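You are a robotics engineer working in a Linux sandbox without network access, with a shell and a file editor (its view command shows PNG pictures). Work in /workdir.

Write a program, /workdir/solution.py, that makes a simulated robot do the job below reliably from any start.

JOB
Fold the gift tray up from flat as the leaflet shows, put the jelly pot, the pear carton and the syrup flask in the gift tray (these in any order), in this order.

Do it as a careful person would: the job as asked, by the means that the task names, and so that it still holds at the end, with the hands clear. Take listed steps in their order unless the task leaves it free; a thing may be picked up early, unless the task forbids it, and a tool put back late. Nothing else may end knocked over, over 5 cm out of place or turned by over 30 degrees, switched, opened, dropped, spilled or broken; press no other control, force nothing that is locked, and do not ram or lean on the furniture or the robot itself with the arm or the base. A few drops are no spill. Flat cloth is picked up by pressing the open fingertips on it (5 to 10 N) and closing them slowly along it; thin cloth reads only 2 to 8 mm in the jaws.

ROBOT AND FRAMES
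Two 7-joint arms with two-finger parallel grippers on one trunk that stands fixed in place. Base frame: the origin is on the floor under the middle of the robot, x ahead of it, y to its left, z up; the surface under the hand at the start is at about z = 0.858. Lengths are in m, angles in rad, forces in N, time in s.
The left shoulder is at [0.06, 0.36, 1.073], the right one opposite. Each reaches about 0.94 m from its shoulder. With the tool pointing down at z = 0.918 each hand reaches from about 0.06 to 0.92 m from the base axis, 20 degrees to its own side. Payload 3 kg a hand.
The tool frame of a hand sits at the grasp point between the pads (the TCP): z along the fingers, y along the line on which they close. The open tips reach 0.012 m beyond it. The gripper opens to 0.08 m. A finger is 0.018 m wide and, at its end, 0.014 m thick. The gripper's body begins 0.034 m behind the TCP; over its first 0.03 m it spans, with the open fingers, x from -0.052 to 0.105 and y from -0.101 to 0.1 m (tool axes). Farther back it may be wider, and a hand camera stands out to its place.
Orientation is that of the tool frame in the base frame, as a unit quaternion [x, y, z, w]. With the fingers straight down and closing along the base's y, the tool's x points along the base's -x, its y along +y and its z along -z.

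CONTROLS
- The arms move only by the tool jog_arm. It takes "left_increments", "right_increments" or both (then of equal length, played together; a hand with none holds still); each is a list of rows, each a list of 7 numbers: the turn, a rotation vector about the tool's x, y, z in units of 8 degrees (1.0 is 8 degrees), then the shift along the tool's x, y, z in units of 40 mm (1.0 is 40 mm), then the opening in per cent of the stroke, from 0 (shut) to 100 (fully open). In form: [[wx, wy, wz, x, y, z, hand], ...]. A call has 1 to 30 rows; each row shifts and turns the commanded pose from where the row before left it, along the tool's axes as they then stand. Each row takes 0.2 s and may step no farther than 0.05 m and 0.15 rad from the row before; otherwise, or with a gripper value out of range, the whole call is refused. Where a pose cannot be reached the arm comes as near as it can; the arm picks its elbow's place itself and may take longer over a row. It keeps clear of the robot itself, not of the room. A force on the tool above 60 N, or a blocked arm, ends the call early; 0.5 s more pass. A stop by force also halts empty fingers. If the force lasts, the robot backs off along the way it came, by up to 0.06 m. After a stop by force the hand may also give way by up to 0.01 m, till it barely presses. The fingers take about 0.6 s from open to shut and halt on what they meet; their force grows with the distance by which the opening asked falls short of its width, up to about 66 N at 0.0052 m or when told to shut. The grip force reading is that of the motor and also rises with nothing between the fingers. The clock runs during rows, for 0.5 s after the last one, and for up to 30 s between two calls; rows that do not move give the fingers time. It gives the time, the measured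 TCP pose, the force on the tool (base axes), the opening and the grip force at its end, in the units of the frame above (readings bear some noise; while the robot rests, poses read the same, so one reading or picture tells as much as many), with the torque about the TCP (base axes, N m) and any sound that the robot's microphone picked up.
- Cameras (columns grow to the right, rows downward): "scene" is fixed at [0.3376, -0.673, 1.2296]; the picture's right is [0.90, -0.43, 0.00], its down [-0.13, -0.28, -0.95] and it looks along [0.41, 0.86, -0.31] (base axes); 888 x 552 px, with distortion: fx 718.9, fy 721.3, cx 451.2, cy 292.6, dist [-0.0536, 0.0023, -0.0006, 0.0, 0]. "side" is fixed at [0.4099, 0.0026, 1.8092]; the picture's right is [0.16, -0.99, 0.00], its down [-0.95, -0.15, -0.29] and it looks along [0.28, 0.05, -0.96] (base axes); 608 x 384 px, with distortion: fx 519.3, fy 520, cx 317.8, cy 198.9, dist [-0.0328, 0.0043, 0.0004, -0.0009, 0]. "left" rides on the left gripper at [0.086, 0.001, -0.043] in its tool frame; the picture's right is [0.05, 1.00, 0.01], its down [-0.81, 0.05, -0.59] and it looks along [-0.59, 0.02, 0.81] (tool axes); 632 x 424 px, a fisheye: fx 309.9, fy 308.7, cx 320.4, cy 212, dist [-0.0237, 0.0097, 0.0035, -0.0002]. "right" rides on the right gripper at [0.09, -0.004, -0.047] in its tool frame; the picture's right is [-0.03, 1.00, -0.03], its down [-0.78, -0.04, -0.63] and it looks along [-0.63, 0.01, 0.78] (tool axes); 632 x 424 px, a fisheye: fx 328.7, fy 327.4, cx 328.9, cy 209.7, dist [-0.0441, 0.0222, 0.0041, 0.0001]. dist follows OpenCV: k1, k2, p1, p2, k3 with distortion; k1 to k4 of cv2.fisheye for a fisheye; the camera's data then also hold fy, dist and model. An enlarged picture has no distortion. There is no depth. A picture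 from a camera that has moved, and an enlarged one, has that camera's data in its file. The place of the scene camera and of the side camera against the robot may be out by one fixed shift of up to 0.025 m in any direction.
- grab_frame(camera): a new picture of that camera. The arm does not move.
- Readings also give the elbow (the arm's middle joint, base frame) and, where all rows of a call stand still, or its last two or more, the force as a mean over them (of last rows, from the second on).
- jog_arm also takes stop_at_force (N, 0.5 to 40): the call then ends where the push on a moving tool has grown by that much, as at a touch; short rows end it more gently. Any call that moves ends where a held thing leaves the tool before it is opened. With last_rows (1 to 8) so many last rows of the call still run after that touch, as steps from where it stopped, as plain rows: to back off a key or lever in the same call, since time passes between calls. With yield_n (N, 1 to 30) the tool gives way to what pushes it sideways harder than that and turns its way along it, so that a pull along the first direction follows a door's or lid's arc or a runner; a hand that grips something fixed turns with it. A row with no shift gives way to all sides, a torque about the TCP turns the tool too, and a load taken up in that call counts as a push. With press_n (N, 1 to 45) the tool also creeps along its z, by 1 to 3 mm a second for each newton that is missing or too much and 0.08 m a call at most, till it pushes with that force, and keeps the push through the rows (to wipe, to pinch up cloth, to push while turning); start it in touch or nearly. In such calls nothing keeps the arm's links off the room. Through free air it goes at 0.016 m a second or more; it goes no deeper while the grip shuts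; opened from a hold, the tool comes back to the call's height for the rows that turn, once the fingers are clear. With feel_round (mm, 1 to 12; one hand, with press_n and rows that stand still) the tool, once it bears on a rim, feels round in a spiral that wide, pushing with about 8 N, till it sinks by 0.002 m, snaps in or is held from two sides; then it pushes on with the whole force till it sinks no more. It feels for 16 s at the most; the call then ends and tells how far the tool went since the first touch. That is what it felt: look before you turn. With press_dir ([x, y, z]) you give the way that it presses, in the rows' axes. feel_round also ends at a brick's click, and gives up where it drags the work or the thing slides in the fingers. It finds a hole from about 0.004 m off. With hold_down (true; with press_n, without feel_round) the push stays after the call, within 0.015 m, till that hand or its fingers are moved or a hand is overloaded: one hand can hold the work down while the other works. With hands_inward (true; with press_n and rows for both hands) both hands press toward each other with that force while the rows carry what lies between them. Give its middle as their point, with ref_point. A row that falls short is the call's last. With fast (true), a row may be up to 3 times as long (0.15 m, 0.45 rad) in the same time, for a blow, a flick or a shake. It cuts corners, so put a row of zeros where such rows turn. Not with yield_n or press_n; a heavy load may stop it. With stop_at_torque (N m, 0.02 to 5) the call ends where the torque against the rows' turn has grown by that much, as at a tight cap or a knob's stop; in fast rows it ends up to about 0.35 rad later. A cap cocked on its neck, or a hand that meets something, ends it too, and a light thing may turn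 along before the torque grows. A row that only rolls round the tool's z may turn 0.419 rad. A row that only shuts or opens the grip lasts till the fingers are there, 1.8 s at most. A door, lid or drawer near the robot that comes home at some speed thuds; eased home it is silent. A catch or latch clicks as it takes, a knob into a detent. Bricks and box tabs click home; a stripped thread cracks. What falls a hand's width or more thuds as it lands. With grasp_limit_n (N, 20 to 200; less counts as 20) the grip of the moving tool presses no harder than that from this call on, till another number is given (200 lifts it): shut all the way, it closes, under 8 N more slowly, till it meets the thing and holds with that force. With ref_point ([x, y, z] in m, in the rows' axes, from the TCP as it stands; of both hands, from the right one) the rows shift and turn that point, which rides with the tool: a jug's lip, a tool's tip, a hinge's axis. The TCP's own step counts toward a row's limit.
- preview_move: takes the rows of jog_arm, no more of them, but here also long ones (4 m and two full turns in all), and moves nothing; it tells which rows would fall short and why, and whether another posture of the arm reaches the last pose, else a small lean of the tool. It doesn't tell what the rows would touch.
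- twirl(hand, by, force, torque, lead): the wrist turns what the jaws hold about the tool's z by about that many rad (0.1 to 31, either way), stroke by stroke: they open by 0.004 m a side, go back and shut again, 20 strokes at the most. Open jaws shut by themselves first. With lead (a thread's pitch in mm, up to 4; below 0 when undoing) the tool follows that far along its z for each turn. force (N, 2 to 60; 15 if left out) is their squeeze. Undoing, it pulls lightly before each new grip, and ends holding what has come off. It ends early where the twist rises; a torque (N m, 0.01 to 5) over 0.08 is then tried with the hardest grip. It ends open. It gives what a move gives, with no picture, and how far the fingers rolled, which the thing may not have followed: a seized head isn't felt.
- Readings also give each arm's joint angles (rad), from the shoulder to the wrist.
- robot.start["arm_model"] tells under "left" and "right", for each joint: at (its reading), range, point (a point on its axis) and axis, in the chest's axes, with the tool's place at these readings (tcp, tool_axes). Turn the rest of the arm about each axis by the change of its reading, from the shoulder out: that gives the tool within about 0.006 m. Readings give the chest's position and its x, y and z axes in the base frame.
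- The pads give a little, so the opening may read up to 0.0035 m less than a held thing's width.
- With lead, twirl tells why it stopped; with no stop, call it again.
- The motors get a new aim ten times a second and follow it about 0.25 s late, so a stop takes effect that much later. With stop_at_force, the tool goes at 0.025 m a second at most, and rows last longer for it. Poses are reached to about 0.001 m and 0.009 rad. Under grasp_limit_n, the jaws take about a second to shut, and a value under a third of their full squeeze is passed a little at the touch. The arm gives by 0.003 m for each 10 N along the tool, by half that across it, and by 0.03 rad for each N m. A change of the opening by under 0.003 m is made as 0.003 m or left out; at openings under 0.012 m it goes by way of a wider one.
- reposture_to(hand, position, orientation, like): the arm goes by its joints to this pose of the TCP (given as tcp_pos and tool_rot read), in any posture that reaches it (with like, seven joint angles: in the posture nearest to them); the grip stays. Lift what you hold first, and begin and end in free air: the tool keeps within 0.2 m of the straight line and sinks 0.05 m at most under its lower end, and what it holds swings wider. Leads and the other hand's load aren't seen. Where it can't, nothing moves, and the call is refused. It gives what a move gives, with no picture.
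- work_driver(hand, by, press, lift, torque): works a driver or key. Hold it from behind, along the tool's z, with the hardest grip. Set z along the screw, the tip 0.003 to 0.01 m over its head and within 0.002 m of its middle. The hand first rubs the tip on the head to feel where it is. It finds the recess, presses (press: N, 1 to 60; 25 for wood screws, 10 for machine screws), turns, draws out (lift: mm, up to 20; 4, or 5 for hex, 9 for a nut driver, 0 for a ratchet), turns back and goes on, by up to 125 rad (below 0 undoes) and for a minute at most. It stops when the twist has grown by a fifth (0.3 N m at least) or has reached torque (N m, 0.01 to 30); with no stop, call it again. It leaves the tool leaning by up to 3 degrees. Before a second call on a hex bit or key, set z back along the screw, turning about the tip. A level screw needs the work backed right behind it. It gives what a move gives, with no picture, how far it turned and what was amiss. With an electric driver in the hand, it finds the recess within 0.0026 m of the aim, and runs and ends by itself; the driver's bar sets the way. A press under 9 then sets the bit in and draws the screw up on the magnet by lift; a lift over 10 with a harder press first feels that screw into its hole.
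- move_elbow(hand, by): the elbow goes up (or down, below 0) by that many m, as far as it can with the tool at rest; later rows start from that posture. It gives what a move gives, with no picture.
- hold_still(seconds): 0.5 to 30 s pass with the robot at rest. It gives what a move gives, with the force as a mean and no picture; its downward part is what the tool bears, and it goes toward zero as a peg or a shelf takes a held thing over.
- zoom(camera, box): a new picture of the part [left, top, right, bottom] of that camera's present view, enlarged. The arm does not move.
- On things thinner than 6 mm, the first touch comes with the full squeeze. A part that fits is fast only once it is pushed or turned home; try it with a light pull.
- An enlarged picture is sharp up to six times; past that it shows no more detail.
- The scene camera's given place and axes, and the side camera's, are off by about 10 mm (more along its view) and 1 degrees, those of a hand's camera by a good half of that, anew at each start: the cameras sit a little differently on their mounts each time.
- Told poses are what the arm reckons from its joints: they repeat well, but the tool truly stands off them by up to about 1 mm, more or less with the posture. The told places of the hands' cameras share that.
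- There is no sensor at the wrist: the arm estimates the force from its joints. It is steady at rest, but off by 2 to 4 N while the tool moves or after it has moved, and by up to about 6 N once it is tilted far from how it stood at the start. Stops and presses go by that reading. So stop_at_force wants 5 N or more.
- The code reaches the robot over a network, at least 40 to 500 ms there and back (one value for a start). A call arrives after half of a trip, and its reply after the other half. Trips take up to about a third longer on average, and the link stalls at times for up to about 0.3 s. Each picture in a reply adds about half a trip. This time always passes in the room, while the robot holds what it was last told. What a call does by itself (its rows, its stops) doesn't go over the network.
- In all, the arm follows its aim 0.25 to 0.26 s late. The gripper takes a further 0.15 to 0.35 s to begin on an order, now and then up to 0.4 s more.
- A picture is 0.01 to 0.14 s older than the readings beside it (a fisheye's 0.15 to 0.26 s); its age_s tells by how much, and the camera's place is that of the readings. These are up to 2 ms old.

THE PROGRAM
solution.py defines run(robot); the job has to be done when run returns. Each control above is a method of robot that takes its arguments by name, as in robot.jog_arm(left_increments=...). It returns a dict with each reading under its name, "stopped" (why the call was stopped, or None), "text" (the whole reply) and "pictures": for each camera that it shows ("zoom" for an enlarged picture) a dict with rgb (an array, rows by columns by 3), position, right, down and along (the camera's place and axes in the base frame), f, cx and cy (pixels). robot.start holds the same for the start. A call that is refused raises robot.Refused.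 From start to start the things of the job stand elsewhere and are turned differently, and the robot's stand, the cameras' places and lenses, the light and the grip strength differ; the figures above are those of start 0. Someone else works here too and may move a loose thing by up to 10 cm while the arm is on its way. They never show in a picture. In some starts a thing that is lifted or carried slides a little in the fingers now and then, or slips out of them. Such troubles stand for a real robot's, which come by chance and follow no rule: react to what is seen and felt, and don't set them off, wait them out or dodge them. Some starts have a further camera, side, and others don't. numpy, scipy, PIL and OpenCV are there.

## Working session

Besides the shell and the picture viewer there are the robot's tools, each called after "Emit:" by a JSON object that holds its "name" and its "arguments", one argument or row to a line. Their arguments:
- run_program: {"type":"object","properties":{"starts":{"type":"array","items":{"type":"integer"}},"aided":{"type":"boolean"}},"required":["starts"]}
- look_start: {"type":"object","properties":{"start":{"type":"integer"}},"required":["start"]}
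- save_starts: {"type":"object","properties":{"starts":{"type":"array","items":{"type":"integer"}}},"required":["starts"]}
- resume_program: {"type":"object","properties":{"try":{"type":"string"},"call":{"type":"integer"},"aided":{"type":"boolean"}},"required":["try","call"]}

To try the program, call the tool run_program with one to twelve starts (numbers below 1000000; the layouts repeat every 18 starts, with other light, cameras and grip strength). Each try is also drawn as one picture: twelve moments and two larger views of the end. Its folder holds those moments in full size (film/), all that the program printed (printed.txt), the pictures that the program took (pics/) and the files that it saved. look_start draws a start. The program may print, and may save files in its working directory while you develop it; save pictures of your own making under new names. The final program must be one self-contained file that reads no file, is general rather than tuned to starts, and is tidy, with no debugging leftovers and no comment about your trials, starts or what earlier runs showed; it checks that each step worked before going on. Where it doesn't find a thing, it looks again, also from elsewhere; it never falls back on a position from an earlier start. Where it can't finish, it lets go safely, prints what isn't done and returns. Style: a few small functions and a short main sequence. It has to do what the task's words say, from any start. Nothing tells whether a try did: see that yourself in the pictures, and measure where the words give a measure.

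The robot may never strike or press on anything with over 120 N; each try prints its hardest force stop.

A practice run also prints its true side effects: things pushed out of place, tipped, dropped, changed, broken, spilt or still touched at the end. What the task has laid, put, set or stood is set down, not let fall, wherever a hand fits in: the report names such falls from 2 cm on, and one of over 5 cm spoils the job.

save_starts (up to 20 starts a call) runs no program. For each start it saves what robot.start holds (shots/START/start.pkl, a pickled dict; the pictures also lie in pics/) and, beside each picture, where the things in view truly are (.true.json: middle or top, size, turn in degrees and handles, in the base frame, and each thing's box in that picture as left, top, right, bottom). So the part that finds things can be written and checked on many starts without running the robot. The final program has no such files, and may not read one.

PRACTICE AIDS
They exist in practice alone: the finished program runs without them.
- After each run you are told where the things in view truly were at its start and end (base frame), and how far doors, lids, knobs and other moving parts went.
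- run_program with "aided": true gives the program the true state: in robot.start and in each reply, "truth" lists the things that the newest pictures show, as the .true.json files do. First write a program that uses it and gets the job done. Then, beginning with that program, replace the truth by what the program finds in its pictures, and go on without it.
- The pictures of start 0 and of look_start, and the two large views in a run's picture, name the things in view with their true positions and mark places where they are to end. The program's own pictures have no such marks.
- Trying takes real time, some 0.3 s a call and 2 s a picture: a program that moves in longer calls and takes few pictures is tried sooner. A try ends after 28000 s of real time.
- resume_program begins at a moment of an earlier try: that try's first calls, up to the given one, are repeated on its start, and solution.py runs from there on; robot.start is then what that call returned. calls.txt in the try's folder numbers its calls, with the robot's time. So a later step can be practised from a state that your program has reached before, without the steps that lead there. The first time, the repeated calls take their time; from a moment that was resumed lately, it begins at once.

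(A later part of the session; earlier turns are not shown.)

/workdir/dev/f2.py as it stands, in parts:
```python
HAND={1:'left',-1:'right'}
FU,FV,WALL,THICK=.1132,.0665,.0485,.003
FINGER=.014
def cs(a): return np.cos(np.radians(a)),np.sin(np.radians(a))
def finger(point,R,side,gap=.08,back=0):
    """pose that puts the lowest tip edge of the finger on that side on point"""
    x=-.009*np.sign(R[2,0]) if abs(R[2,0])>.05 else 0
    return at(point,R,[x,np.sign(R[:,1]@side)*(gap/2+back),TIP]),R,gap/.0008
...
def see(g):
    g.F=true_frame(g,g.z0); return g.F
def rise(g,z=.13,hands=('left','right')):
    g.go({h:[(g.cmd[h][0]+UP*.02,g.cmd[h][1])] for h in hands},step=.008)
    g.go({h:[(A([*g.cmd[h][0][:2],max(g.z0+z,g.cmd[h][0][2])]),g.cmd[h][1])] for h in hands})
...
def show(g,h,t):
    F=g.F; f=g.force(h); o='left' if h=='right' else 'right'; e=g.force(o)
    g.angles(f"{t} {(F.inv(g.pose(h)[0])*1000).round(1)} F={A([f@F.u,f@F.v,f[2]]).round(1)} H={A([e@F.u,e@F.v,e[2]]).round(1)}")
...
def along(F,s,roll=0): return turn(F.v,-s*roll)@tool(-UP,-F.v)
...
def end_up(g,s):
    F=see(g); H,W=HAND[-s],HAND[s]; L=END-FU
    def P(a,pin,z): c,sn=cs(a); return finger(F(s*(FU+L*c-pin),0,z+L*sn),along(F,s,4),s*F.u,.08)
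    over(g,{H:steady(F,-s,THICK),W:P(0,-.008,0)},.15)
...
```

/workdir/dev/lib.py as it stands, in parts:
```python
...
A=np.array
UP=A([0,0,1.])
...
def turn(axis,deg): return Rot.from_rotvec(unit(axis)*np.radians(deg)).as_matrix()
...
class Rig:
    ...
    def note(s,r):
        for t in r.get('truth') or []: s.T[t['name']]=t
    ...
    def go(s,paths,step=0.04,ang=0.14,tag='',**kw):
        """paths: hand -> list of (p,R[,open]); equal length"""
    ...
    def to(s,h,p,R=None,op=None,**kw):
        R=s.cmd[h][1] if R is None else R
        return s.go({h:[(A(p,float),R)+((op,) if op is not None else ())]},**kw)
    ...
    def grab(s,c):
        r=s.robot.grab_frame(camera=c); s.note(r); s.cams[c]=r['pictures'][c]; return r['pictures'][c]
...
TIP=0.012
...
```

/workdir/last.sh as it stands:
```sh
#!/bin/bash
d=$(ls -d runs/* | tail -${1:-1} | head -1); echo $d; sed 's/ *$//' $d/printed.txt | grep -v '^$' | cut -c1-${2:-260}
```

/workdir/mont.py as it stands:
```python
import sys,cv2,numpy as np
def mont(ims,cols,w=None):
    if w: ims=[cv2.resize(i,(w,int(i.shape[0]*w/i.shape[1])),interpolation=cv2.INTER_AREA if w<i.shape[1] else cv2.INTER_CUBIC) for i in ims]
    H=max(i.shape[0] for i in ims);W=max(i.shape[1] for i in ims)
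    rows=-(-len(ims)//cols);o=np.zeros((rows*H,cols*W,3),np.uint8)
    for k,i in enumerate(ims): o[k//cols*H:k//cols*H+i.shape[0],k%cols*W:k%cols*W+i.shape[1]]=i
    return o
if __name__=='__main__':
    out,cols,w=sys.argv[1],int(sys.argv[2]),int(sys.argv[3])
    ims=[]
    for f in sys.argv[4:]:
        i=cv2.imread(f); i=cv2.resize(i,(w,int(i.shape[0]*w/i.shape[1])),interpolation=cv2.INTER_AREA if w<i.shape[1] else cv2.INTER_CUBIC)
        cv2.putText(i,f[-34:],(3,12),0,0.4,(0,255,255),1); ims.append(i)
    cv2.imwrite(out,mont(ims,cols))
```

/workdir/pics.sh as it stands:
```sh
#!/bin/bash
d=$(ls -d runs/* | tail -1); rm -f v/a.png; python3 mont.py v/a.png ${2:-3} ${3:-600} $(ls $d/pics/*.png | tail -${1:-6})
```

View /workdir/v/a.png

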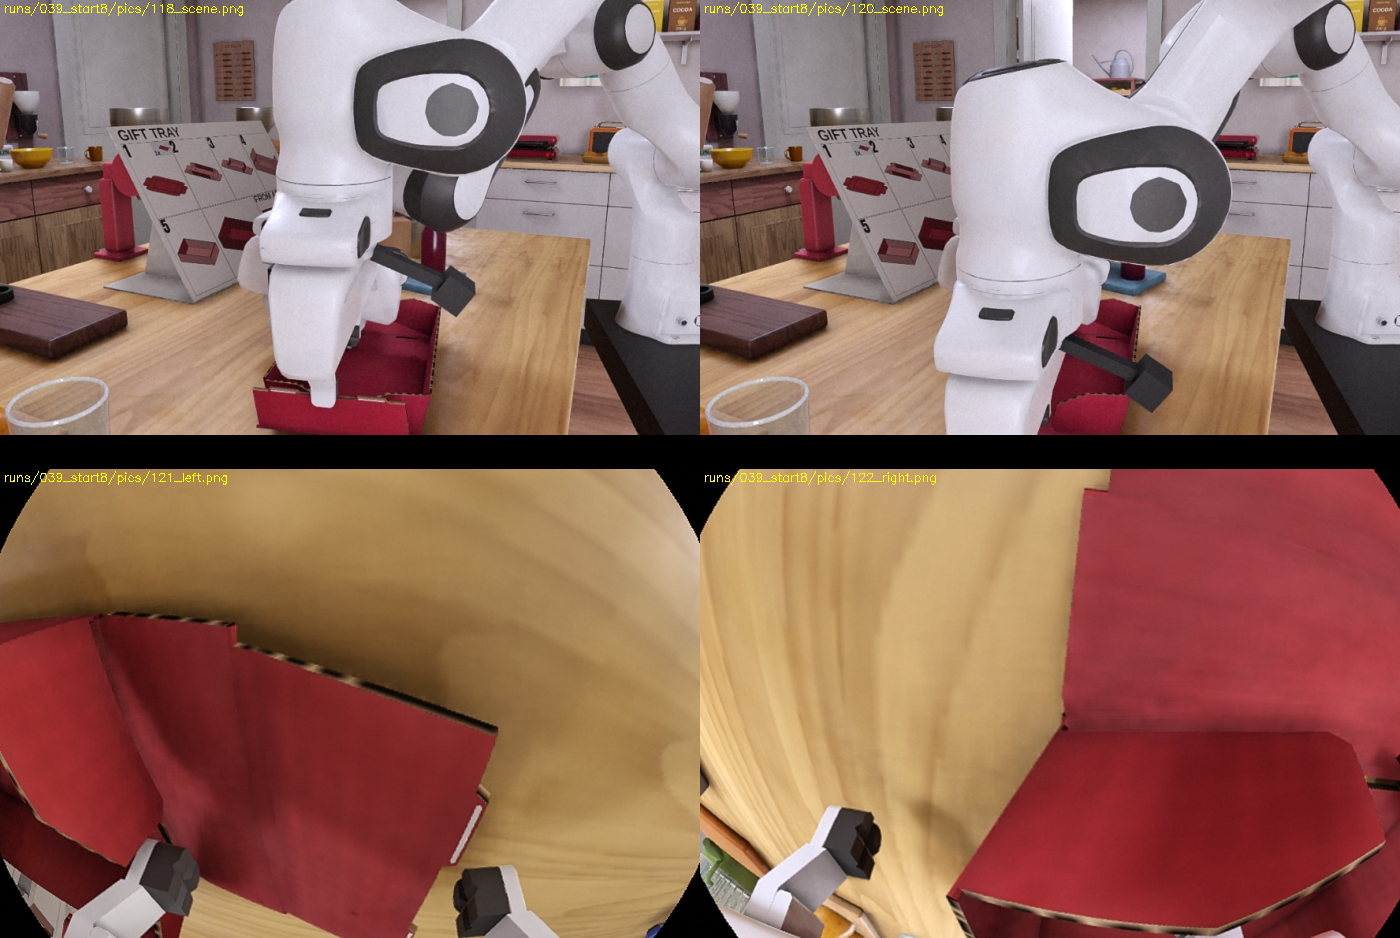

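```bash
cd /workdir && sed -i 's/along(F,s,4),s\*F.u,.08)/along(F,s,6),s*F.u,.05)/' dev/f2.py && cat >> dev/f2.py <<'EOF'
def chain(a,b,c,r):
    p=A([FU,.0015])+.048*A(cs(a))+.007*A(cs(a+b))+r*A(cs(a+b+c))+.0015*A(cs(a+b+c-90))
    return p
def roll(g,s):
    F=see(g); H,W=HAND[-s],HAND[s]; gap=.04
    def Q(u,z): return finger(F(s*u,0,z),along(F,s),-s*F.u,gap,FINGER)
    g.go({W:[Q(.225,.05),Q(.225,.008)]},step=.02); show(g,W,'behind')
    for a in (15,30,45,60,75,85,92):
        g.go({W:[Q(*chain(a,15,8,.032))]},step=.008); show(g,W,a)
    for b in (30,45,60,75,90):
        g.go({W:[Q(*chain(92,b,10,.036))]},step=.008); show(g,W,b)
    g.grab('left'); g.grab('right')
    for z in (.035,.028,.02):
        g.go({W:[Q(.070,z)]},step=.004); show(g,W,z)
    g.grab('left'); g.grab('right')
    for gap in (.034,.028,.022,.018,.014,.010):
        g.go({W:[finger(F(s*.118,0,.015),along(F,s),s*F.u,gap)]*3},step=.004); show(g,W,gap); print(g.r[W+'_finger_gap'],g.r[W+'_grasp_force'])
    g.grab('left'); g.grab('right')
    g.go({W:[(g.cmd[W][0],g.cmd[W][1],60)]*5},step=.004); show(g,W,'open')
    rise(g); show(g,W,'free')
EOF
cat > dev/m.py <<'EOF'
def main(g,robot):
    g.note(robot.hold_still(seconds=0.5)); g.quiet=True; g.z0=.8646; g.rest={}
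    F=see(g); g.to('left',g.cmd['left'][0]+UP*.03)
    roll(g,1)
    g.grab('scene'); g.grab('left'); g.grab('right')
EOF
cat dev/lib.py dev/f2.py dev/m.py > solution.py; tail -5 runs/039_start8/calls.txt
```

```text
86 195.3 s grab_frame
87 197.7 s jog_arm
88 198.0 s grab_frame
89 198.3 s grab_frame
90 198.6 s grab_frame
```

Emit:
{"name": "resume_program", "arguments": {
  "try": "039_start8",
  "call": 87,
  "aided": true
}}

```text
start 8: the program ran to its end; ended at 238 s after 36 calls; force stops 0; side effects: none; picture: runs/040_start8/film.png
truly, at the start (base frame, m): gift tray middle [0.597, 0.071, 0.866], turned 116.0 degrees; jelly pot middle [0.644, -0.24, 0.912], turned -103.0 degrees; gift tray inside top [0.593, 0.069, 0.867], turned 116.0 degrees; pear carton middle [0.558, -0.201, 0.921], turned 34.0 degrees; syrup flask middle [0.484, -0.155, 0.941], turned -6.0 degrees; hazelnut cup middle [0.523, -0.353, 0.902], turned -110.0 degrees; gift tray right back ear middle [0.456, 0.157, 0.866], turned to 0.0 degrees (shut 90.0, open 0.0); gift tray right outer wall middle [0.537, 0.195, 0.866], turned to 0.0 degrees (shut 90.0, open 0.0); gift tray right wall top middle [0.525, 0.219, 0.866], turned to 0.0 degrees (shut 90.0, open 0.0); gift tray back wall middle [0.515, 0.032, 0.866], turned to 0.0 degrees (shut 90.0, open 0.0); gift tray right inner wall middle [0.513, 0.244, 0.866], turned to 0.0 degrees (shut 90.0, open 0.0); gift tray right board middle [0.562, -0.196, 0.871], turned 65.0 degrees; gift tray right front ear middle [0.617, 0.235, 0.866], turned to 0.0 degrees (shut 90.0, open 0.0); gift tray front wall middle [0.679, 0.11, 0.866], turned to 0.0 degrees (shut 90.0, open 0.0); gift tray left back ear middle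 [0.577, -0.093, 0.866], turned to 0.0 degrees (shut 90.0, open 0.0); gift tray left outer wall middle [0.657, -0.053, 0.866], turned to 0.0 degrees (shut 90.0, open 0.0)
truly, at the end (base frame, m): gift tray middle [0.533, 0.178, 0.866], turned 91.0 degrees; jelly pot middle [0.644, -0.24, 0.912], turned -103.0 degrees; gift tray inside top [0.529, 0.178, 0.867], turned 91.0 degrees; pear carton middle [0.558, -0.201, 0.921], turned 34.0 degrees; syrup flask middle [0.484, -0.155, 0.941], turned -6.0 degrees; gift tray right inner wall middle [0.531, 0.302, 0.922], turned to 70.3 degrees (shut 90.0, open 0.0); gift tray right wall top middle [0.531, 0.322, 0.907], turned to 28.1 degrees (shut 90.0, open 0.0); gift tray right front ear middle [0.573, 0.293, 0.893], turned to 80.8 degrees (shut 90.0, open 0.0); gift tray right back ear middle [0.49, 0.292, 0.893], turned to 79.8 degrees (shut 90.0, open 0.0); gift tray right outer wall middle [0.531, 0.306, 0.885], turned to 51.3 degrees (shut 90.0, open 0.0); gift tray front wall middle [0.603, 0.179, 0.89], turned to 81.8 degrees (shut 90.0, open 0.0); gift tray left front ear middle [0.577, 0.058, 0.892], turned to 70.0 degrees (shut 90.0, open 0.0); gift tray left outer wall middle [0.535, 0.04, 0.866], turned to 0.6 degrees (shut 90.0, open 0.0); gift tray left back ear middle [0.492, 0.058, 0.893], turned to 71.1 degrees (shut 90.0, open 0.0); gift tray back wall middle [0.463, 0.177, 0.89], turned to 80.5 degrees (shut 90.0, open 0.0); gift tray left wall top middle [0.535, 0.013, 0.866], turned to 0.2 degrees (shut 90.0, open 0.0)
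truly, parts that move: gift tray right back ear turns from 90 (shut) to 0 (open) degrees: 0 at the start, 0 to 99.4 on the way, 79.8 at the end; gift tray right outer wall turns from 90 (shut) to 0 (open) degrees: 0 at the start, 0 to 92.6 on the way, 51.3 at the end; gift tray right wall top turns from 90 (shut) to 0 (open) degrees: 0 at the start, 0 to 54.4 on the way, 28.1 at the end; gift tray back wall turns from 90 (shut) to 0 (open) degrees: 0 at the start, 0 to 82.9 on the way, 80.5 at the end; gift tray right inner wall turns from 90 (shut) to 0 (open) degrees: 0 at the start, 0 to 121.1 on the way, 70.3 at the end; gift tray right front ear turns from 90 (shut) to 0 (open) degrees: 0 at the start, 0 to 99.5 on the way, 80.8 at the end; gift tray front wall turns from 90 (shut) to 0 (open) degrees: 0 at the start, 0 to 82.9 on the way, 81.8 at the end; gift tray left back ear turns from 90 (shut) to 0 (open) degrees: 0 at the start, 0 to 71.3 on the way, 71.1 at the end
                                                                                                                                                                                                                                                                                                                                                                                                                                                                                                                                                                                                                                                                                                                                                                                                                                                                                                                                                                                                                                                                                                                                                                                                                                                                                                                                                                                                                                                             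                                                                                                                                                                                                                                                                                                                                                                                                                                                                                                                                                                                                                                                                                                                                                                                                                                                                                                                                                                                                                                                                                                                                     .
```

```bash
cd /workdir && ./last.sh; ./pics.sh 9 3 600
```

```text
runs/040_start8
   ANG behind [258.8  -0.2  19.7] F=[ 0.5 -0.2  1.2] H=[-3.6 -1.6 21.1] [0.534, 0.183, 0.866] 91.0 0 fw=78 lbe=71 lfe=70 rbe=71 rfe=73 riw=1.1 row=11 rwt=7.3
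   ANG 15 [228.5  -0.3  49.8] F=[ 7.7 -2.8  2.6] H=[-3.6 -0.9 20.3] [0.534, 0.183, 0.866] 91.0 0 fw=78 lbe=71 lfe=70 rbe=71 rfe=73 riw=16 row=6.2 rwt=30
   ANG 30 [215.3  -0.2  68.5] F=[ 2.7 -1.4  1.9] H=[-3.7 -1.2 20.8] [0.534, 0.183, 0.866] 91.0 0 fw=78 lbe=71 lfe=70 rbe=71 rfe=73 riw=14 row=19 rwt=34
   ANG 45 [198.7  -0.   82.7] F=[ 3.  -1.8  2.2] H=[-3.3 -0.9 20. ] [0.534, 0.183, 0.866] 91.0 0 fw=78 lbe=71 lfe=70 rbe=71 rfe=73 riw=14 row=33 rwt=35
   ANG 60 [179.   -0.1  93.7] F=[3.3 0.4 1.7] H=[-3.3 -1.1 20.3] [0.534, 0.183, 0.866] 91.0 0 fw=76 lbe=71 lfe=70 rbe=74 rfe=75 riw=12 row=48 rwt=34
   ANG 75 [156.7  -0.1  99.7] F=[ 1.7 -0.3  2.8] H=[-3.5 -1.1 20.6] [0.534, 0.183, 0.866] 91.0 0 fw=75 lbe=71 lfe=70 rbe=81 rfe=81 riw=12 row=64 rwt=33
   ANG 85 [142.1  -0.1  99.5] F=[ 2.  -0.2  3. ] H=[-3.2 -1.1 20.9] [0.534, 0.183, 0.866] 91.0 0 fw=75 lbe=71 lfe=70 rbe=84 rfe=84 riw=12 row=74 rwt=34
   ANG 92 [131.8   0.   98.4] F=[ 1.5 -0.1  3.3] H=[-3.2 -0.9 20.4] [0.534, 0.183, 0.866] 91.0 0 fw=75 lbe=71 lfe=70 rbe=86 rfe=87 riw=12 row=81 rwt=33
   ANG 30 [118.8  -0.3  95.8] F=[2.  0.5 2.2] H=[-3.4 -1.1 20.7] [0.534, 0.183, 0.866] 91.0 0 fw=75 lbe=71 lfe=70 rbe=94 rfe=94 riw=11 row=90 rwt=32
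   ANG 45 [110.9  -0.1  88.3] F=[ 1.5 -1.   4.4] H=[-3.  -0.9 20.5] [0.534, 0.183, 0.866] 91.0 0 bw=74 fw=76 lbe=71 lfe=70 rbe=98 rfe=97 riw=15 row=92 rwt=40
   ANG 60 [106.   -0.   79.6] F=[ 1.  -0.8  5.5] H=[-3.2 -0.7 20.3] [0.534, 0.183, 0.866] 91.0 0 bw=74 fw=76 lbe=71 lfe=70 rbe=99 rfe=99 riw=24 row=92 rwt=44
   ANG 75 [103.4  -0.1  68.5] F=[ 1.4 -0.1  6.8] H=[-3.2 -0.9 20.6] [0.534, 0.183, 0.866] 91.0 0 bw=74 fw=76 lbe=71 lfe=70 rbe=99 rfe=100 riw=48 row=93 rwt=38
   ANG 90 [104.7   0.   62.1] F=[ 5.2 -4.2 17.7] H=[-3.1 -0.3 20.2] [0.534, 0.183, 0.866] 91.0 0 bw=75 fw=76 lbe=71 lfe=70 rbe=96 rfe=97 riw=74 row=92 rwt=29
   ANG 0.035 [106.3   0.1  57.7] F=[ 6.2 -6.1 26. ] H=[-3.   0.1 20. ] [0.534, 0.183, 0.866] 91.0 0 bw=76 fw=77 lbe=71 lfe=70 rbe=94 rfe=95 riw=87 row=92 rwt=28
   ANG 0.028 [105.1   1.3  52.7] F=[ 4.8 -4.3 28.1] H=[-2.6  0.3 19.5] [0.534, 0.183, 0.866] 91.0 0 bw=77 fw=77 lbe=71 lfe=70 rbe=93 rfe=93 riw=94 row=91 rwt=28
   ANG 0.02 [103.5   2.3  45.6] F=[ 1.4 -2.  30.1] H=[-2.6  0.2 19.9] [0.534, 0.183, 0.866] 91.0 0 bw=78 fw=78 lbe=71 lfe=70 rbe=93 rfe=93 riw=99 row=91 rwt=31
   ANG 0.034 [99.9  1.6 32.9] F=[-1.2  1.7 12.4] H=[-3.1 -0.6 20.4] [0.534, 0.183, 0.866] 91.0 0 bw=80 fw=80 lbe=71 lfe=70 rbe=92 rfe=92 riw=105 row=91 rwt=38
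0.0344 0.6
   ANG 0.028 [101.6   1.1  29.3] F=[-5.5  4.7  4.7] H=[-3.1 -0.5 20.6] [0.534, 0.184, 0.866] 91.0 0 bw=81 fw=81 lbe=71 lfe=70 rbe=89 rfe=89 riw=108 row=89 rwt=42
0.0295 2.3
   ANG 0.022 [104.4   0.3  26.8] F=[-7.8  2.8  1.3] H=[-1.3  0.4 19.9] [0.534, 0.184, 0.866] 91.0 0 bw=81 fw=81 lbe=71 lfe=70 rbe=90 rfe=90 riw=114 row=89 rwt=44
0.0238 6.4
   ANG 0.018 [106.7  -0.   26.3] F=[-5.7  0.4  1.2] H=[-1.   0.5 19.9] [0.533, 0.184, 0.866] 91.0 0 bw=82 fw=82 lbe=71 lfe=70 rbe=90 rfe=90 riw=119 row=90 rwt=46
0.0186 3.5
[229.5]  left n=3 p=[108.7  -0.5  26.5] e=[-0.5 -2.3 -0.5] 0.2deg F=[-1.2 -0.6  1.7] gap=0.0154 gf=2.2 stopped in row 3 (left hand): the held thing left the tool; the commanded pose is now the
   ANG 0.014 [108.7  -0.5  26.5] F=[-0.6 -1.2  1.7] H=[-1.4  1.4  4.6] [0.533, 0.185, 0.866] 91.0 0 bw=83 fw=83 lbe=71 lfe=70 rbe=90 rfe=90 riw=121 row=90 rwt=49
0.0154 2.2
   ANG 0.01 [112.3   0.2  26.4] F=[-3.   0.  -0.1] H=[1.9 0.9 3.9] [0.533, 0.187, 0.866] 91.0 0 bw=83 fw=83 lbe=71 lfe=70 rbe=90 rfe=90 riw=121 row=90 rwt=54
0.0114 3.7
   ANG open [113.3   0.1  26.6] F=[-1.5  0.1  0.6] H=[2.1 0.9 3.9] [0.533, 0.187, 0.866] 91.0 0 bw=83 fw=83 lbe=71 lfe=70 rbe=89 rfe=89 riw=108 row=88 rwt=43
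   ANG free [113.5   0.2 130.1] F=[ 0.  -0.2  2.5] H=[-1.   0.4  1.2] [0.533, 0.178, 0.866] 91.0 0 bw=80 fw=82 lbe=71 lfe=70 rbe=80 rfe=81 riw=70 row=51 rwt=28
                                                                                                                                                                                                                                                                    
```

View /workdir/v/a.png

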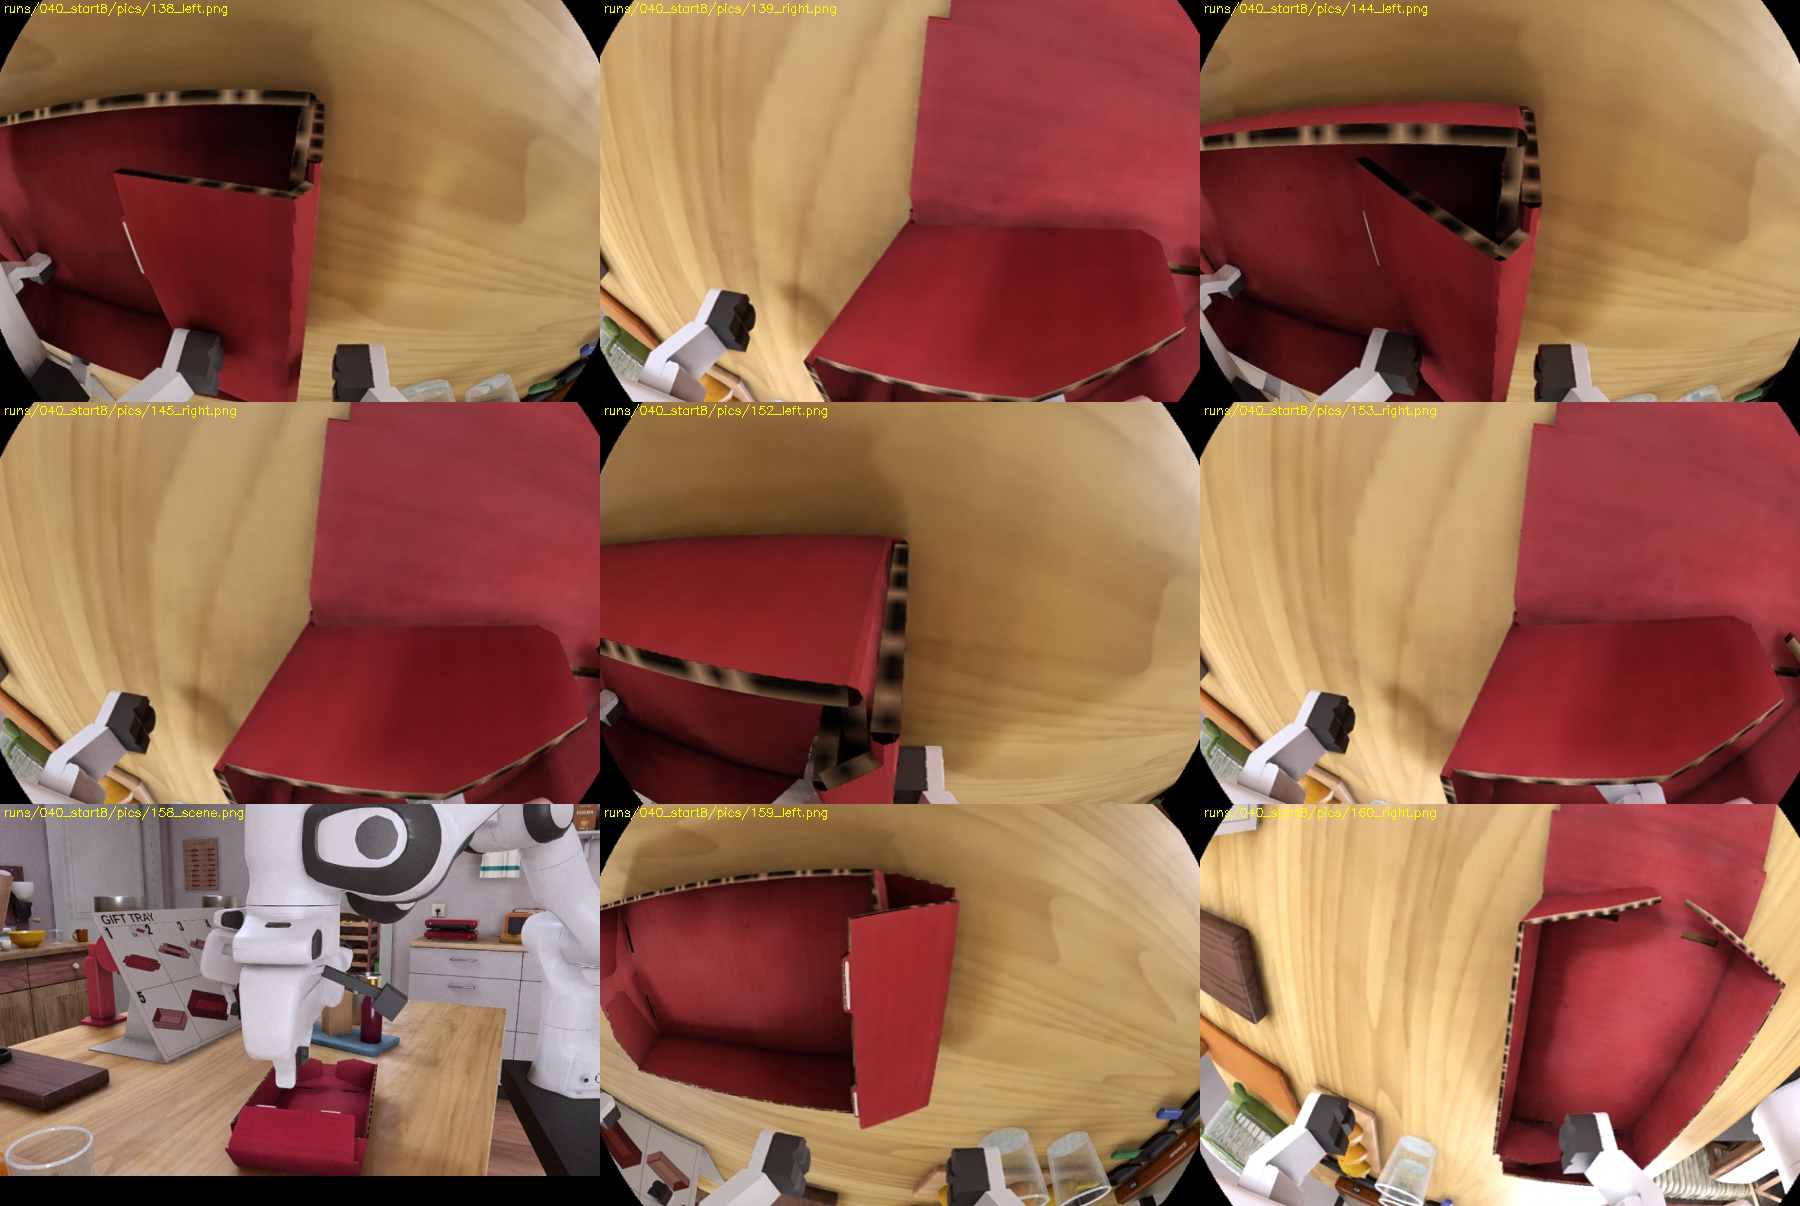

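```bash
cd /workdir && cat > dev/m.py <<'EOF'
def main(g,robot):
    g.note(robot.hold_still(seconds=0.5)); g.quiet=True; g.z0=.8646; g.rest={}
    F=see(g); s=1; W='left'
    def P(u,z,gap): return F(s*u,0,z+TIP),along(F,s),gap/.0008
    for u,z,gap in ((.110,.015,.012),(.110,.010,.012),(.110,.007,.012),(.110,.004,.012),(.110,.001,.012),(.110,-.003,.012),(.110,-.003,0),(.110,-.008,0),(.110,.005,0),(.110,.005,.03)):
        g.go({W:[P(u,z,gap)]*3},step=.002); show(g,W,(z,gap)); print(g.r[W+'_finger_gap'],g.r[W+'_grasp_force'])
        if z<-.002: g.grab('left')
    rise(g); show(g,W,'free')
    g.grab('scene'); g.grab('left'); g.grab('right')
EOF
cat dev/lib.py dev/f2.py dev/m.py > solution.py; tail -10 runs/040_start8/calls.txt
```

```text
114 229.5 s jog_arm
115 231.6 s jog_arm
116 231.9 s grab_frame
117 232.2 s grab_frame
118 234.5 s jog_arm
119 235.8 s jog_arm
120 237.2 s jog_arm
121 237.5 s grab_frame
122 237.9 s grab_frame
123 238.2 s grab_frame
```

Emit:
{"name": "resume_program", "arguments": {
  "try": "040_start8",
  "call": 115,
  "aided": true
}}

```text
start 8: the program ran to its end; ended at 257 s after 19 calls; force stops 0; side effects: gift tray right side is still touched; gift tray right inner is still touched; picture: runs/041_start8/film.png
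truly, at the start (base frame, m): gift tray middle [0.597, 0.071, 0.866], turned 116.0 degrees; jelly pot middle [0.644, -0.24, 0.912], turned -103.0 degrees; gift tray inside top [0.593, 0.069, 0.867], turned 116.0 degrees; pear carton middle [0.558, -0.201, 0.921], turned 34.0 degrees; syrup flask middle [0.484, -0.155, 0.941], turned -6.0 degrees; hazelnut cup middle [0.523, -0.353, 0.902], turned -110.0 degrees; gift tray right back ear middle [0.456, 0.157, 0.866], turned to 0.0 degrees (shut 90.0, open 0.0); gift tray right outer wall middle [0.537, 0.195, 0.866], turned to 0.0 degrees (shut 90.0, open 0.0); gift tray right wall top middle [0.525, 0.219, 0.866], turned to 0.0 degrees (shut 90.0, open 0.0); gift tray back wall middle [0.515, 0.032, 0.866], turned to 0.0 degrees (shut 90.0, open 0.0); gift tray right inner wall middle [0.513, 0.244, 0.866], turned to 0.0 degrees (shut 90.0, open 0.0); gift tray right board middle [0.562, -0.196, 0.871], turned 65.0 degrees; gift tray right front ear middle [0.617, 0.235, 0.866], turned to 0.0 degrees (shut 90.0, open 0.0); gift tray front wall middle [0.679, 0.11, 0.866], turned to 0.0 degrees (shut 90.0, open 0.0); gift tray left back ear middle [0.577, -0.093, 0.866], turned to 0.0 degrees (shut 90.0, open 0.0); gift tray left outer wall middle [0.657, -0.053, 0.866], turned to 0.0 degrees (shut 90.0, open 0.0)
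truly, at the end (base frame, m): gift tray middle [0.532, 0.2, 0.967], turned 91.0 degrees; jelly pot middle [0.644, -0.24, 0.912], turned -103.0 degrees; gift tray inside top [0.528, 0.199, 0.969], turned 91.0 degrees; pear carton middle [0.558, -0.201, 0.921], turned 34.0 degrees; syrup flask middle [0.484, -0.155, 0.941], turned -6.0 degrees; gift tray right inner wall middle [0.53, 0.295, 1.006], turned to 100.1 degrees (shut 90.0, open 0.0); gift tray right outer wall middle [0.53, 0.312, 0.999], turned to 87.3 degrees (shut 90.0, open 0.0); gift tray right wall top middle [0.53, 0.309, 1.025], turned to 49.6 degrees (shut 90.0, open 0.0); gift tray right front ear middle [0.57, 0.309, 0.999], turned to 89.1 degrees (shut 90.0, open 0.0); gift tray right back ear middle [0.49, 0.307, 1.001], turned to 89.1 degrees (shut 90.0, open 0.0); gift tray left front ear middle [0.577, 0.079, 0.984], turned to 69.9 degrees (shut 90.0, open 0.0); gift tray front wall middle [0.601, 0.2, 0.989], turned to 83.4 degrees (shut 90.0, open 0.0); gift tray left outer wall middle [0.535, 0.062, 0.959], turned to 0.9 degrees (shut 90.0, open 0.0); gift tray left wall top middle [0.536, 0.035, 0.957], turned to 0.4 degrees (shut 90.0, open 0.0); gift tray back wall middle [0.463, 0.196, 0.993], turned to 83.4 degrees (shut 90.0, open 0.0); gift tray left back ear middle [0.494, 0.078, 0.986], turned to 71.1 degrees (shut 90.0, open 0.0)
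truly, parts that move: gift tray right back ear turns from 90 (shut) to 0 (open) degrees: 0 at the start, 0 to 99.4 on the way, 89.1 at the end; gift tray right outer wall turns from 90 (shut) to 0 (open) degrees: 0 at the start, 0 to 92.6 on the way, 87.3 at the end; gift tray right wall top turns from 90 (shut) to 0 (open) degrees: 0 at the start, 0 to 69.8 on the way, 49.6 at the end; gift tray back wall turns from 90 (shut) to 0 (open) degrees: 0 at the start, 0 to 83.8 on the way, 83.4 at the end; gift tray right inner wall turns from 90 (shut) to 0 (open) degrees: 0 at the start, 0 to 121.3 on the way, 100.1 at the end; gift tray right front ear turns from 90 (shut) to 0 (open) degrees: 0 at the start, 0 to 99.5 on the way, 89.1 at the end; gift tray front wall turns from 90 (shut) to 0 (open) degrees: 0 at the start, 0 to 83.8 on the way, 83.4 at the end; gift tray left back ear turns from 90 (shut) to 0 (open) degrees: 0 at the start, 0 to 71.3 on the way, 71.1 at the end
                                                                                                                                                                                                                                                                                                                                                                                                                                                                                                                                                                                                                                                                                                                                                                                                                                                                                                                                                                                                                                                                                                                                                                                                                                                                                                                                                                                                                                                            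                                                                                                                                                                                                                                                                                                                                                                                                                                                                                                                                                                                                                                                                                                                                                                                                                                                                                                                                                                                                                                                                                                                                      .
```

```bash
cd /workdir && ./last.sh; ./pics.sh 6 3 600
```

```text
runs/041_start8
   ANG (0.015, 0.012) [110.9  -0.2  27. ] F=[-3.1  0.3  0.2] H=[2.7 0.4 5. ] [0.533, 0.19, 0.866] 91.0 0 bw=83 fw=83 lbe=71 lfe=70 rbe=90 rfe=90 riw=121 row=90 rwt=51
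0.0131 2.9
   ANG (0.01, 0.012) [111.3   0.3  24.8] F=[-0.7 -0.7  5.3] H=[2.8 0.5 4.8] [0.533, 0.19, 0.866] 91.0 0 bw=83 fw=83 lbe=71 lfe=70 rbe=90 rfe=90 riw=120 row=90 rwt=53
0.0127 2.4
   ANG (0.007, 0.012) [111.3   0.5  22. ] F=[-0.1  1.4  5.8] H=[2.7 0.4 4.9] [0.533, 0.19, 0.866] 91.0 0 bw=83 fw=83 lbe=71 lfe=70 rbe=90 rfe=90 riw=120 row=90 rwt=54
0.0127 2.3
   ANG (0.004, 0.012) [111.1   0.9  20.2] F=[ 0.4 -0.3  9.7] H=[2.9 0.5 4.8] [0.533, 0.19, 0.866] 91.0 0 bw=83 fw=83 lbe=71 lfe=70 rbe=90 rfe=90 riw=120 row=90 rwt=55
0.0127 1.3
   ANG (0.001, 0.012) [111.1   1.   20.1] F=[ 0.8 -3.1 16.3] H=[2.9 0.9 4.7] [0.533, 0.19, 0.866] 91.0 0 bw=83 fw=83 lbe=71 lfe=70 rbe=90 rfe=90 riw=119 row=90 rwt=56
0.0125 1.4
   ANG (-0.003, 0.012) [110.8   1.3  19.4] F=[ 0.9 -6.5 23.6] H=[3.3 1.3 4.4] [0.533, 0.19, 0.866] 91.0 0 bw=84 fw=84 lbe=71 lfe=70 rbe=90 rfe=90 riw=111 row=90 rwt=64
0.0133 3.0
   ANG (-0.003, 0) [112.7   1.2  18.8] F=[ 3.3 -6.7 24.2] H=[2.3 2.2 4.3] [0.533, 0.189, 0.866] 91.0 0 bw=84 fw=84 lbe=71 lfe=70 rbe=90 rfe=90 riw=111 row=90 rwt=69
0.0091 20.8
   ANG (-0.008, 0) [112.6   1.2  18.7] F=[ 4.  -9.7 33.8] H=[2.4 2.6 4.1] [0.533, 0.189, 0.866] 91.0 0 bw=84 fw=84 lbe=71 lfe=70 rbe=90 rfe=90 riw=110 row=90 rwt=70
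0.0091 20.3
   ANG (0.005, 0) [111.9   0.5  18.7] F=[ 2.9 -0.5  4.6] H=[0.9 1.5 4.7] [0.533, 0.189, 0.866] 91.0 0 bw=84 fw=84 lbe=71 lfe=70 rbe=90 rfe=90 riw=110 row=90 rwt=70
0.0091 20.3
   ANG (0.005, 0.03) [111.5   0.1  19.6] F=[-1.2  1.2  3.8] H=[0.8 1.4 4.8] [0.533, 0.189, 0.866] 91.0 0 bw=84 fw=84 lbe=71 lfe=70 rbe=89 rfe=89 riw=104 row=89 rwt=62
0.0304 0.4
   ANG free [111.6  -0.5 130.6] F=[0.9 0.3 0.9] H=[-0.1  0.5  1. ] [0.531, 0.199, 0.967] 91.0 4 bw=83 fw=83 lbe=71 lfe=70 low=0.9 rbe=89 rfe=89 riw=100 row=87 rwt=50
                                                                                                                                                                                                                                                                    
```

View /workdir/v/a.png

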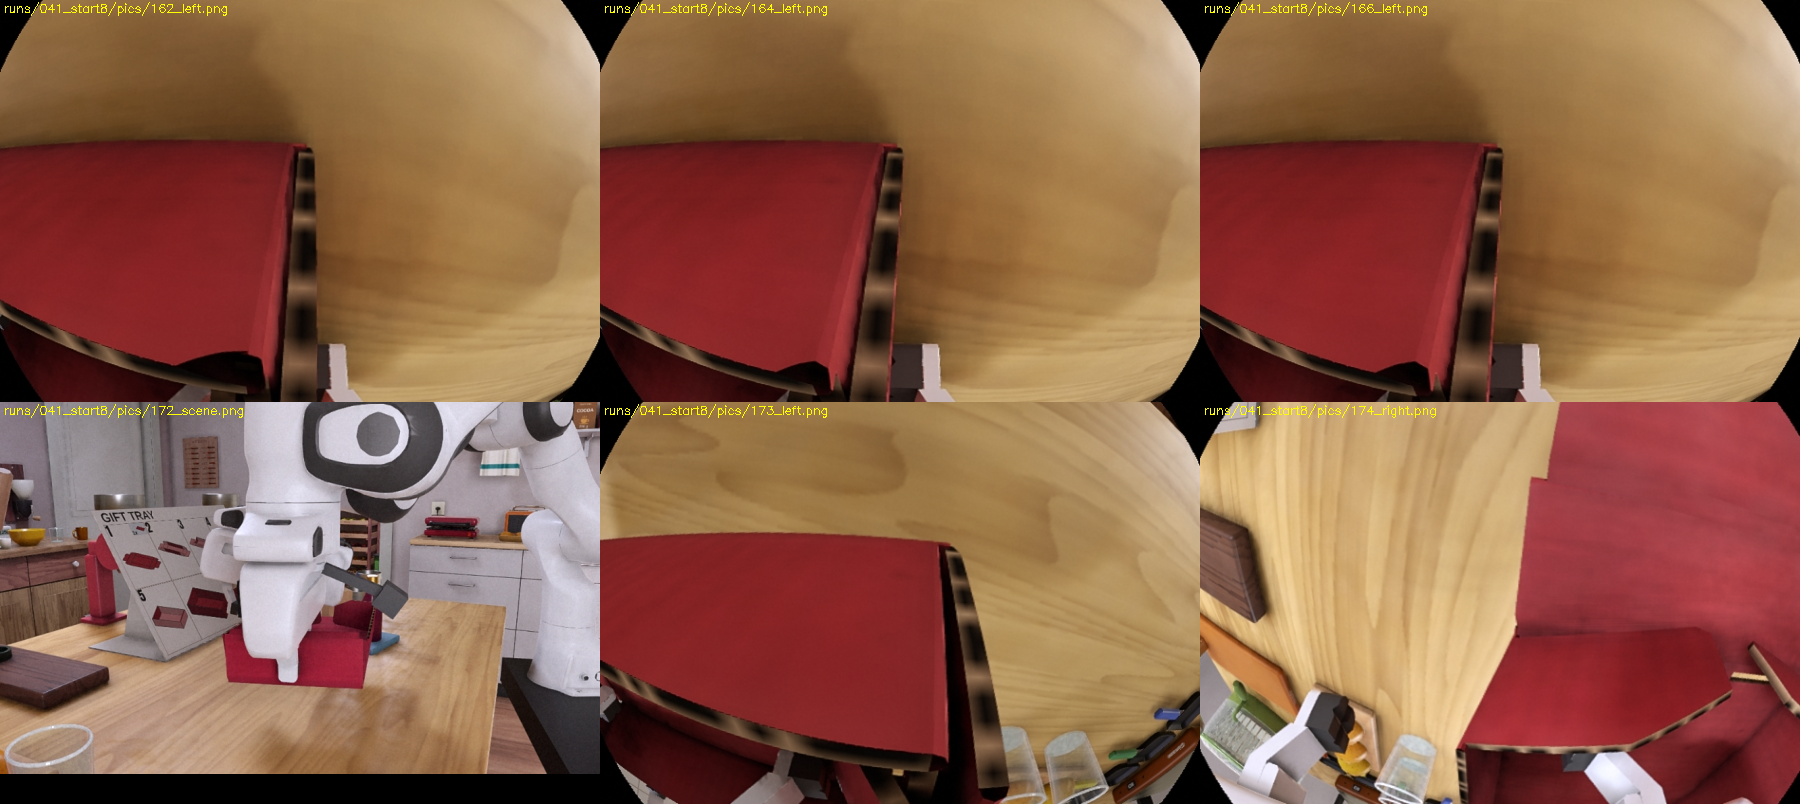

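```bash
cd /workdir && cat > dev/m.py <<'EOF'
def main(g,robot):
    g.note(robot.hold_still(seconds=0.5)); g.quiet=True; g.z0=.8646; g.rest={}
    F=see(g); s=1; W='left'
    def P(u,z,gap): return F(s*u,0,z+TIP),turn(F.u,8)@along(F,s),gap/.0008
    print(P(0,0,0)[1][:,0])
    for u,z,gap in ((.110,.015,.012),(.110,.007,.012),(.110,.001,.012),(.110,-.003,.012),(.110,-.007,.012),(.110,-.011,.012),(.110,-.015,.012),(.110,-.015,0),(.110,.007,0),(.110,.007,.06)):
        g.go({W:[P(u,z,gap)]*3},step=.002); show(g,W,(z,gap)); print(g.r[W+'_finger_gap'],g.r[W+'_grasp_force'],g.r[W+'_wrist_torque'])
    rise(g); show(g,W,'free')
    g.grab('scene'); g.grab('left'); g.grab('right')
EOF
cat dev/lib.py dev/f2.py dev/m.py > solution.py
```

```text
(no output)
```

Emit:
{"name": "resume_program", "arguments": {
  "try": "040_start8",
  "call": 115,
  "aided": true
}}

```text
start 8: the program ran to its end; ended at 259 s after 16 calls; force stops 0; side effects: none; picture: runs/042_start8/film.png
truly, at the start (base frame, m): gift tray middle [0.597, 0.071, 0.866], turned 116.0 degrees; jelly pot middle [0.644, -0.24, 0.912], turned -103.0 degrees; gift tray inside top [0.593, 0.069, 0.867], turned 116.0 degrees; pear carton middle [0.558, -0.201, 0.921], turned 34.0 degrees; syrup flask middle [0.484, -0.155, 0.941], turned -6.0 degrees; hazelnut cup middle [0.523, -0.353, 0.902], turned -110.0 degrees; gift tray right back ear middle [0.456, 0.157, 0.866], turned to 0.0 degrees (shut 90.0, open 0.0); gift tray right outer wall middle [0.537, 0.195, 0.866], turned to 0.0 degrees (shut 90.0, open 0.0); gift tray right wall top middle [0.525, 0.219, 0.866], turned to 0.0 degrees (shut 90.0, open 0.0); gift tray back wall middle [0.515, 0.032, 0.866], turned to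 0.0 degrees (shut 90.0, open 0.0); gift tray right inner wall middle [0.513, 0.244, 0.866], turned to 0.0 degrees (shut 90.0, open 0.0); gift tray right board middle [0.562, -0.196, 0.871], turned 65.0 degrees; gift tray right front ear middle [0.617, 0.235, 0.866], turned to 0.0 degrees (shut 90.0, open 0.0); gift tray front wall middle [0.679, 0.11, 0.866], turned to 0.0 degrees (shut 90.0, open 0.0); gift tray left back ear middle [0.577, -0.093, 0.866], turned to 0.0 degrees (shut 90.0, open 0.0); gift tray left outer wall middle [0.657, -0.053, 0.866], turned to 0.0 degrees (shut 90.0, open 0.0)
truly, at the end (base frame, m): gift tray middle [0.53, 0.186, 0.866], turned 92.0 degrees; jelly pot middle [0.644, -0.24, 0.912], turned -103.0 degrees; gift tray inside top [0.526, 0.186, 0.867], turned 92.0 degrees; pear carton middle [0.558, -0.201, 0.921], turned 34.0 degrees; syrup flask middle [0.484, -0.155, 0.941], turned -6.0 degrees; gift tray right inner wall middle [0.526, 0.307, 0.917], turned to 70.9 degrees (shut 90.0, open 0.0); gift tray right wall top middle [0.525, 0.329, 0.907], turned to 40.3 degrees (shut 90.0, open 0.0); gift tray right front ear middle [0.567, 0.302, 0.893], turned to 80.8 degrees (shut 90.0, open 0.0); gift tray right outer wall middle [0.526, 0.315, 0.885], turned to 51.4 degrees (shut 90.0, open 0.0); gift tray right back ear middle [0.484, 0.3, 0.893], turned to 79.7 degrees (shut 90.0, open 0.0); gift tray left front ear middle [0.576, 0.068, 0.892], turned to 70.0 degrees (shut 90.0, open 0.0); gift tray front wall middle [0.6, 0.188, 0.89], turned to 81.8 degrees (shut 90.0, open 0.0); gift tray left outer wall middle [0.534, 0.049, 0.866], turned to 0.6 degrees (shut 90.0, open 0.0); gift tray left back ear middle [0.49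, 0.066, 0.893], turned to 71.1 degrees (shut 90.0, open 0.0); gift tray back wall middle [0.459, 0.184, 0.89], turned to 80.4 degrees (shut 90.0, open 0.0); gift tray left wall top middle [0.534, 0.022, 0.866], turned to 0.2 degrees (shut 90.0, open 0.0)
truly, parts that move: gift tray right back ear turns from 90 (shut) to 0 (open) degrees: 0 at the start, 0 to 89.9 on the way, 79.7 at the end; gift tray right outer wall turns from 90 (shut) to 0 (open) degrees: 0 at the start, 0 to 90.5 on the way, 51.4 at the end; gift tray right wall top turns from 90 (shut) to 0 (open) degrees: 0 at the start, 0 to 71.2 on the way, 40.3 at the end; gift tray back wall turns from 90 (shut) to 0 (open) degrees: 0 at the start, 0 to 83.8 on the way, 80.4 at the end; gift tray right inner wall turns from 90 (shut) to 0 (open) degrees: 0 at the start, 0 to 121.3 on the way, 70.9 at the end; gift tray right front ear turns from 90 (shut) to 0 (open) degrees: 0 at the start, 0 to 89.9 on the way, 80.8 at the end; gift tray front wall turns from 90 (shut) to 0 (open) degrees: 0 at the start, 0 to 83.8 on the way, 81.8 at the end; gift tray left back ear turns from 90 (shut) to 0 (open) degrees: 0 at the start, 0 to 71.3 on the way, 71.1 at the end
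                                                                                                                                                                                                                                                                                                                                                                                                                                                                                                                                                                                                                                                                                                                                                                                                                                                                                                                                                                                                                                                                                                                                                                                                                                                                                                                                                                                                                                                                                                                                                                                                                                                                                                                                                                                                                                                                                                                                                                                                                                                                                                                                                                                                                                                                                                                                                                                                                                                                                                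                                                                                                  .
```

```bash
cd /workdir && ./last.sh; ./pics.sh 3 3 600
```

```text
runs/042_start8
[-0.9902 -0.0145  0.1392]
   ANG (0.015, 0.012) [110.7  -0.1  27.3] F=[-1.3 -0.3  0.8] H=[ 1.1 -1.3  5.1] [0.532, 0.19, 0.866] 91.0 0 bw=83 fw=83 lbe=71 lfe=70 rbe=90 rfe=90 riw=121 row=90 rwt=51
0.0131 3.1 [-0.09, -0.12, 0.05]
   ANG (0.007, 0.012) [111.1   0.8  22.5] F=[0.6 0.2 9.2] H=[ 1.2 -1.   4.9] [0.532, 0.19, 0.866] 91.0 0 bw=83 fw=83 lbe=71 lfe=70 rbe=90 rfe=90 riw=120 row=90 rwt=54
0.0127 2.5 [-0.02, 0.04, 0.14]
   ANG (0.001, 0.012) [110.8   1.6  21.7] F=[ 1.9 -6.1 21.6] H=[ 1.6 -0.3  4.5] [0.532, 0.19, 0.866] 91.0 0 bw=83 fw=83 lbe=71 lfe=70 rbe=90 rfe=90 riw=114 row=90 rwt=60
0.0131 2.4 [0.06, -0.25, 0.13]
   ANG (-0.003, 0.012) [110.6   1.7  21.2] F=[ 0.2 -6.2 28. ] H=[ 1.7 -0.1  4.4] [0.532, 0.19, 0.866] 91.0 0 bw=84 fw=84 lbe=71 lfe=70 rbe=90 rfe=90 riw=109 row=90 rwt=65
0.0135 3.6 [0.15, -0.39, 0.06]
   ANG (-0.007, 0.012) [110.5   2.   20.3] F=[  1.3 -11.1  36.4] H=[2.  0.3 4.2] [0.532, 0.19, 0.866] 91.0 0 bw=84 fw=84 lbe=71 lfe=70 rbe=90 rfe=90 riw=104 row=90 rwt=70
0.0139 4.6 [0.11, -0.59, 0.05]
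   ANG (-0.011, 0.012) [110.7   2.5  20. ] F=[  2.  -15.4  45.8] H=[2.2 0.9 3.9] [0.532, 0.19, 0.866] 91.0 0 bw=84 fw=84 lbe=71 lfe=70 rbe=90 rfe=90 riw=103 row=89 rwt=71
0.0139 4.4 [-0.04, -0.87, 0.07]
   ANG (-0.015, 0.012) [110.5   2.7  19.7] F=[  2.8 -15.4  52.2] H=[2.1 1.  3.8] [0.532, 0.19, 0.866] 91.0 0 bw=84 fw=84 lbe=71 lfe=70 rbe=90 rfe=90 riw=103 row=89 rwt=71
0.0139 4.2 [-0.06, -0.95, 0.03]
   ANG (-0.015, 0) [110.6   3.1  19.6] F=[  2.9 -16.5  51.8] H=[2.  1.  3.8] [0.532, 0.189, 0.866] 91.0 0 bw=84 fw=84 lbe=71 lfe=70 rbe=90 rfe=90 riw=103 row=89 rwt=71
0.0135 20.0 [0.17, -1.22, 0.05]
   ANG (0.007, 0) [111.4   0.3  20.7] F=[ 0.6 -0.6  8. ] H=[0.1 0.4 4.4] [0.53, 0.188, 0.866] 91.0 0 bw=84 fw=84 lbe=71 lfe=70 rbe=90 rfe=90 riw=110 row=90 rwt=70
0.0091 20.9 [0.11, -0.26, 0.04]
   ANG (0.007, 0.06) [111.4   0.3  21.9] F=[1.  0.9 3.6] H=[-0.2  0.1  4.7] [0.53, 0.188, 0.866] 91.0 0 bw=83 fw=84 lbe=71 lfe=70 rbe=89 rfe=89 riw=88 row=87 rwt=56
0.0597 0.1 [-0.04, 0.02, 0.01]
   ANG free [111.2  -0.2 129.3] F=[ 0.8 -0.2  1.6] H=[ 0.5  1.7 -0.1] [0.53, 0.186, 0.866] 92.0 0 bw=80 fw=82 lbe=71 lfe=70 rbe=80 rfe=81 riw=71 row=51 rwt=40
                                                                                                                                                                                                                                                                    
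```

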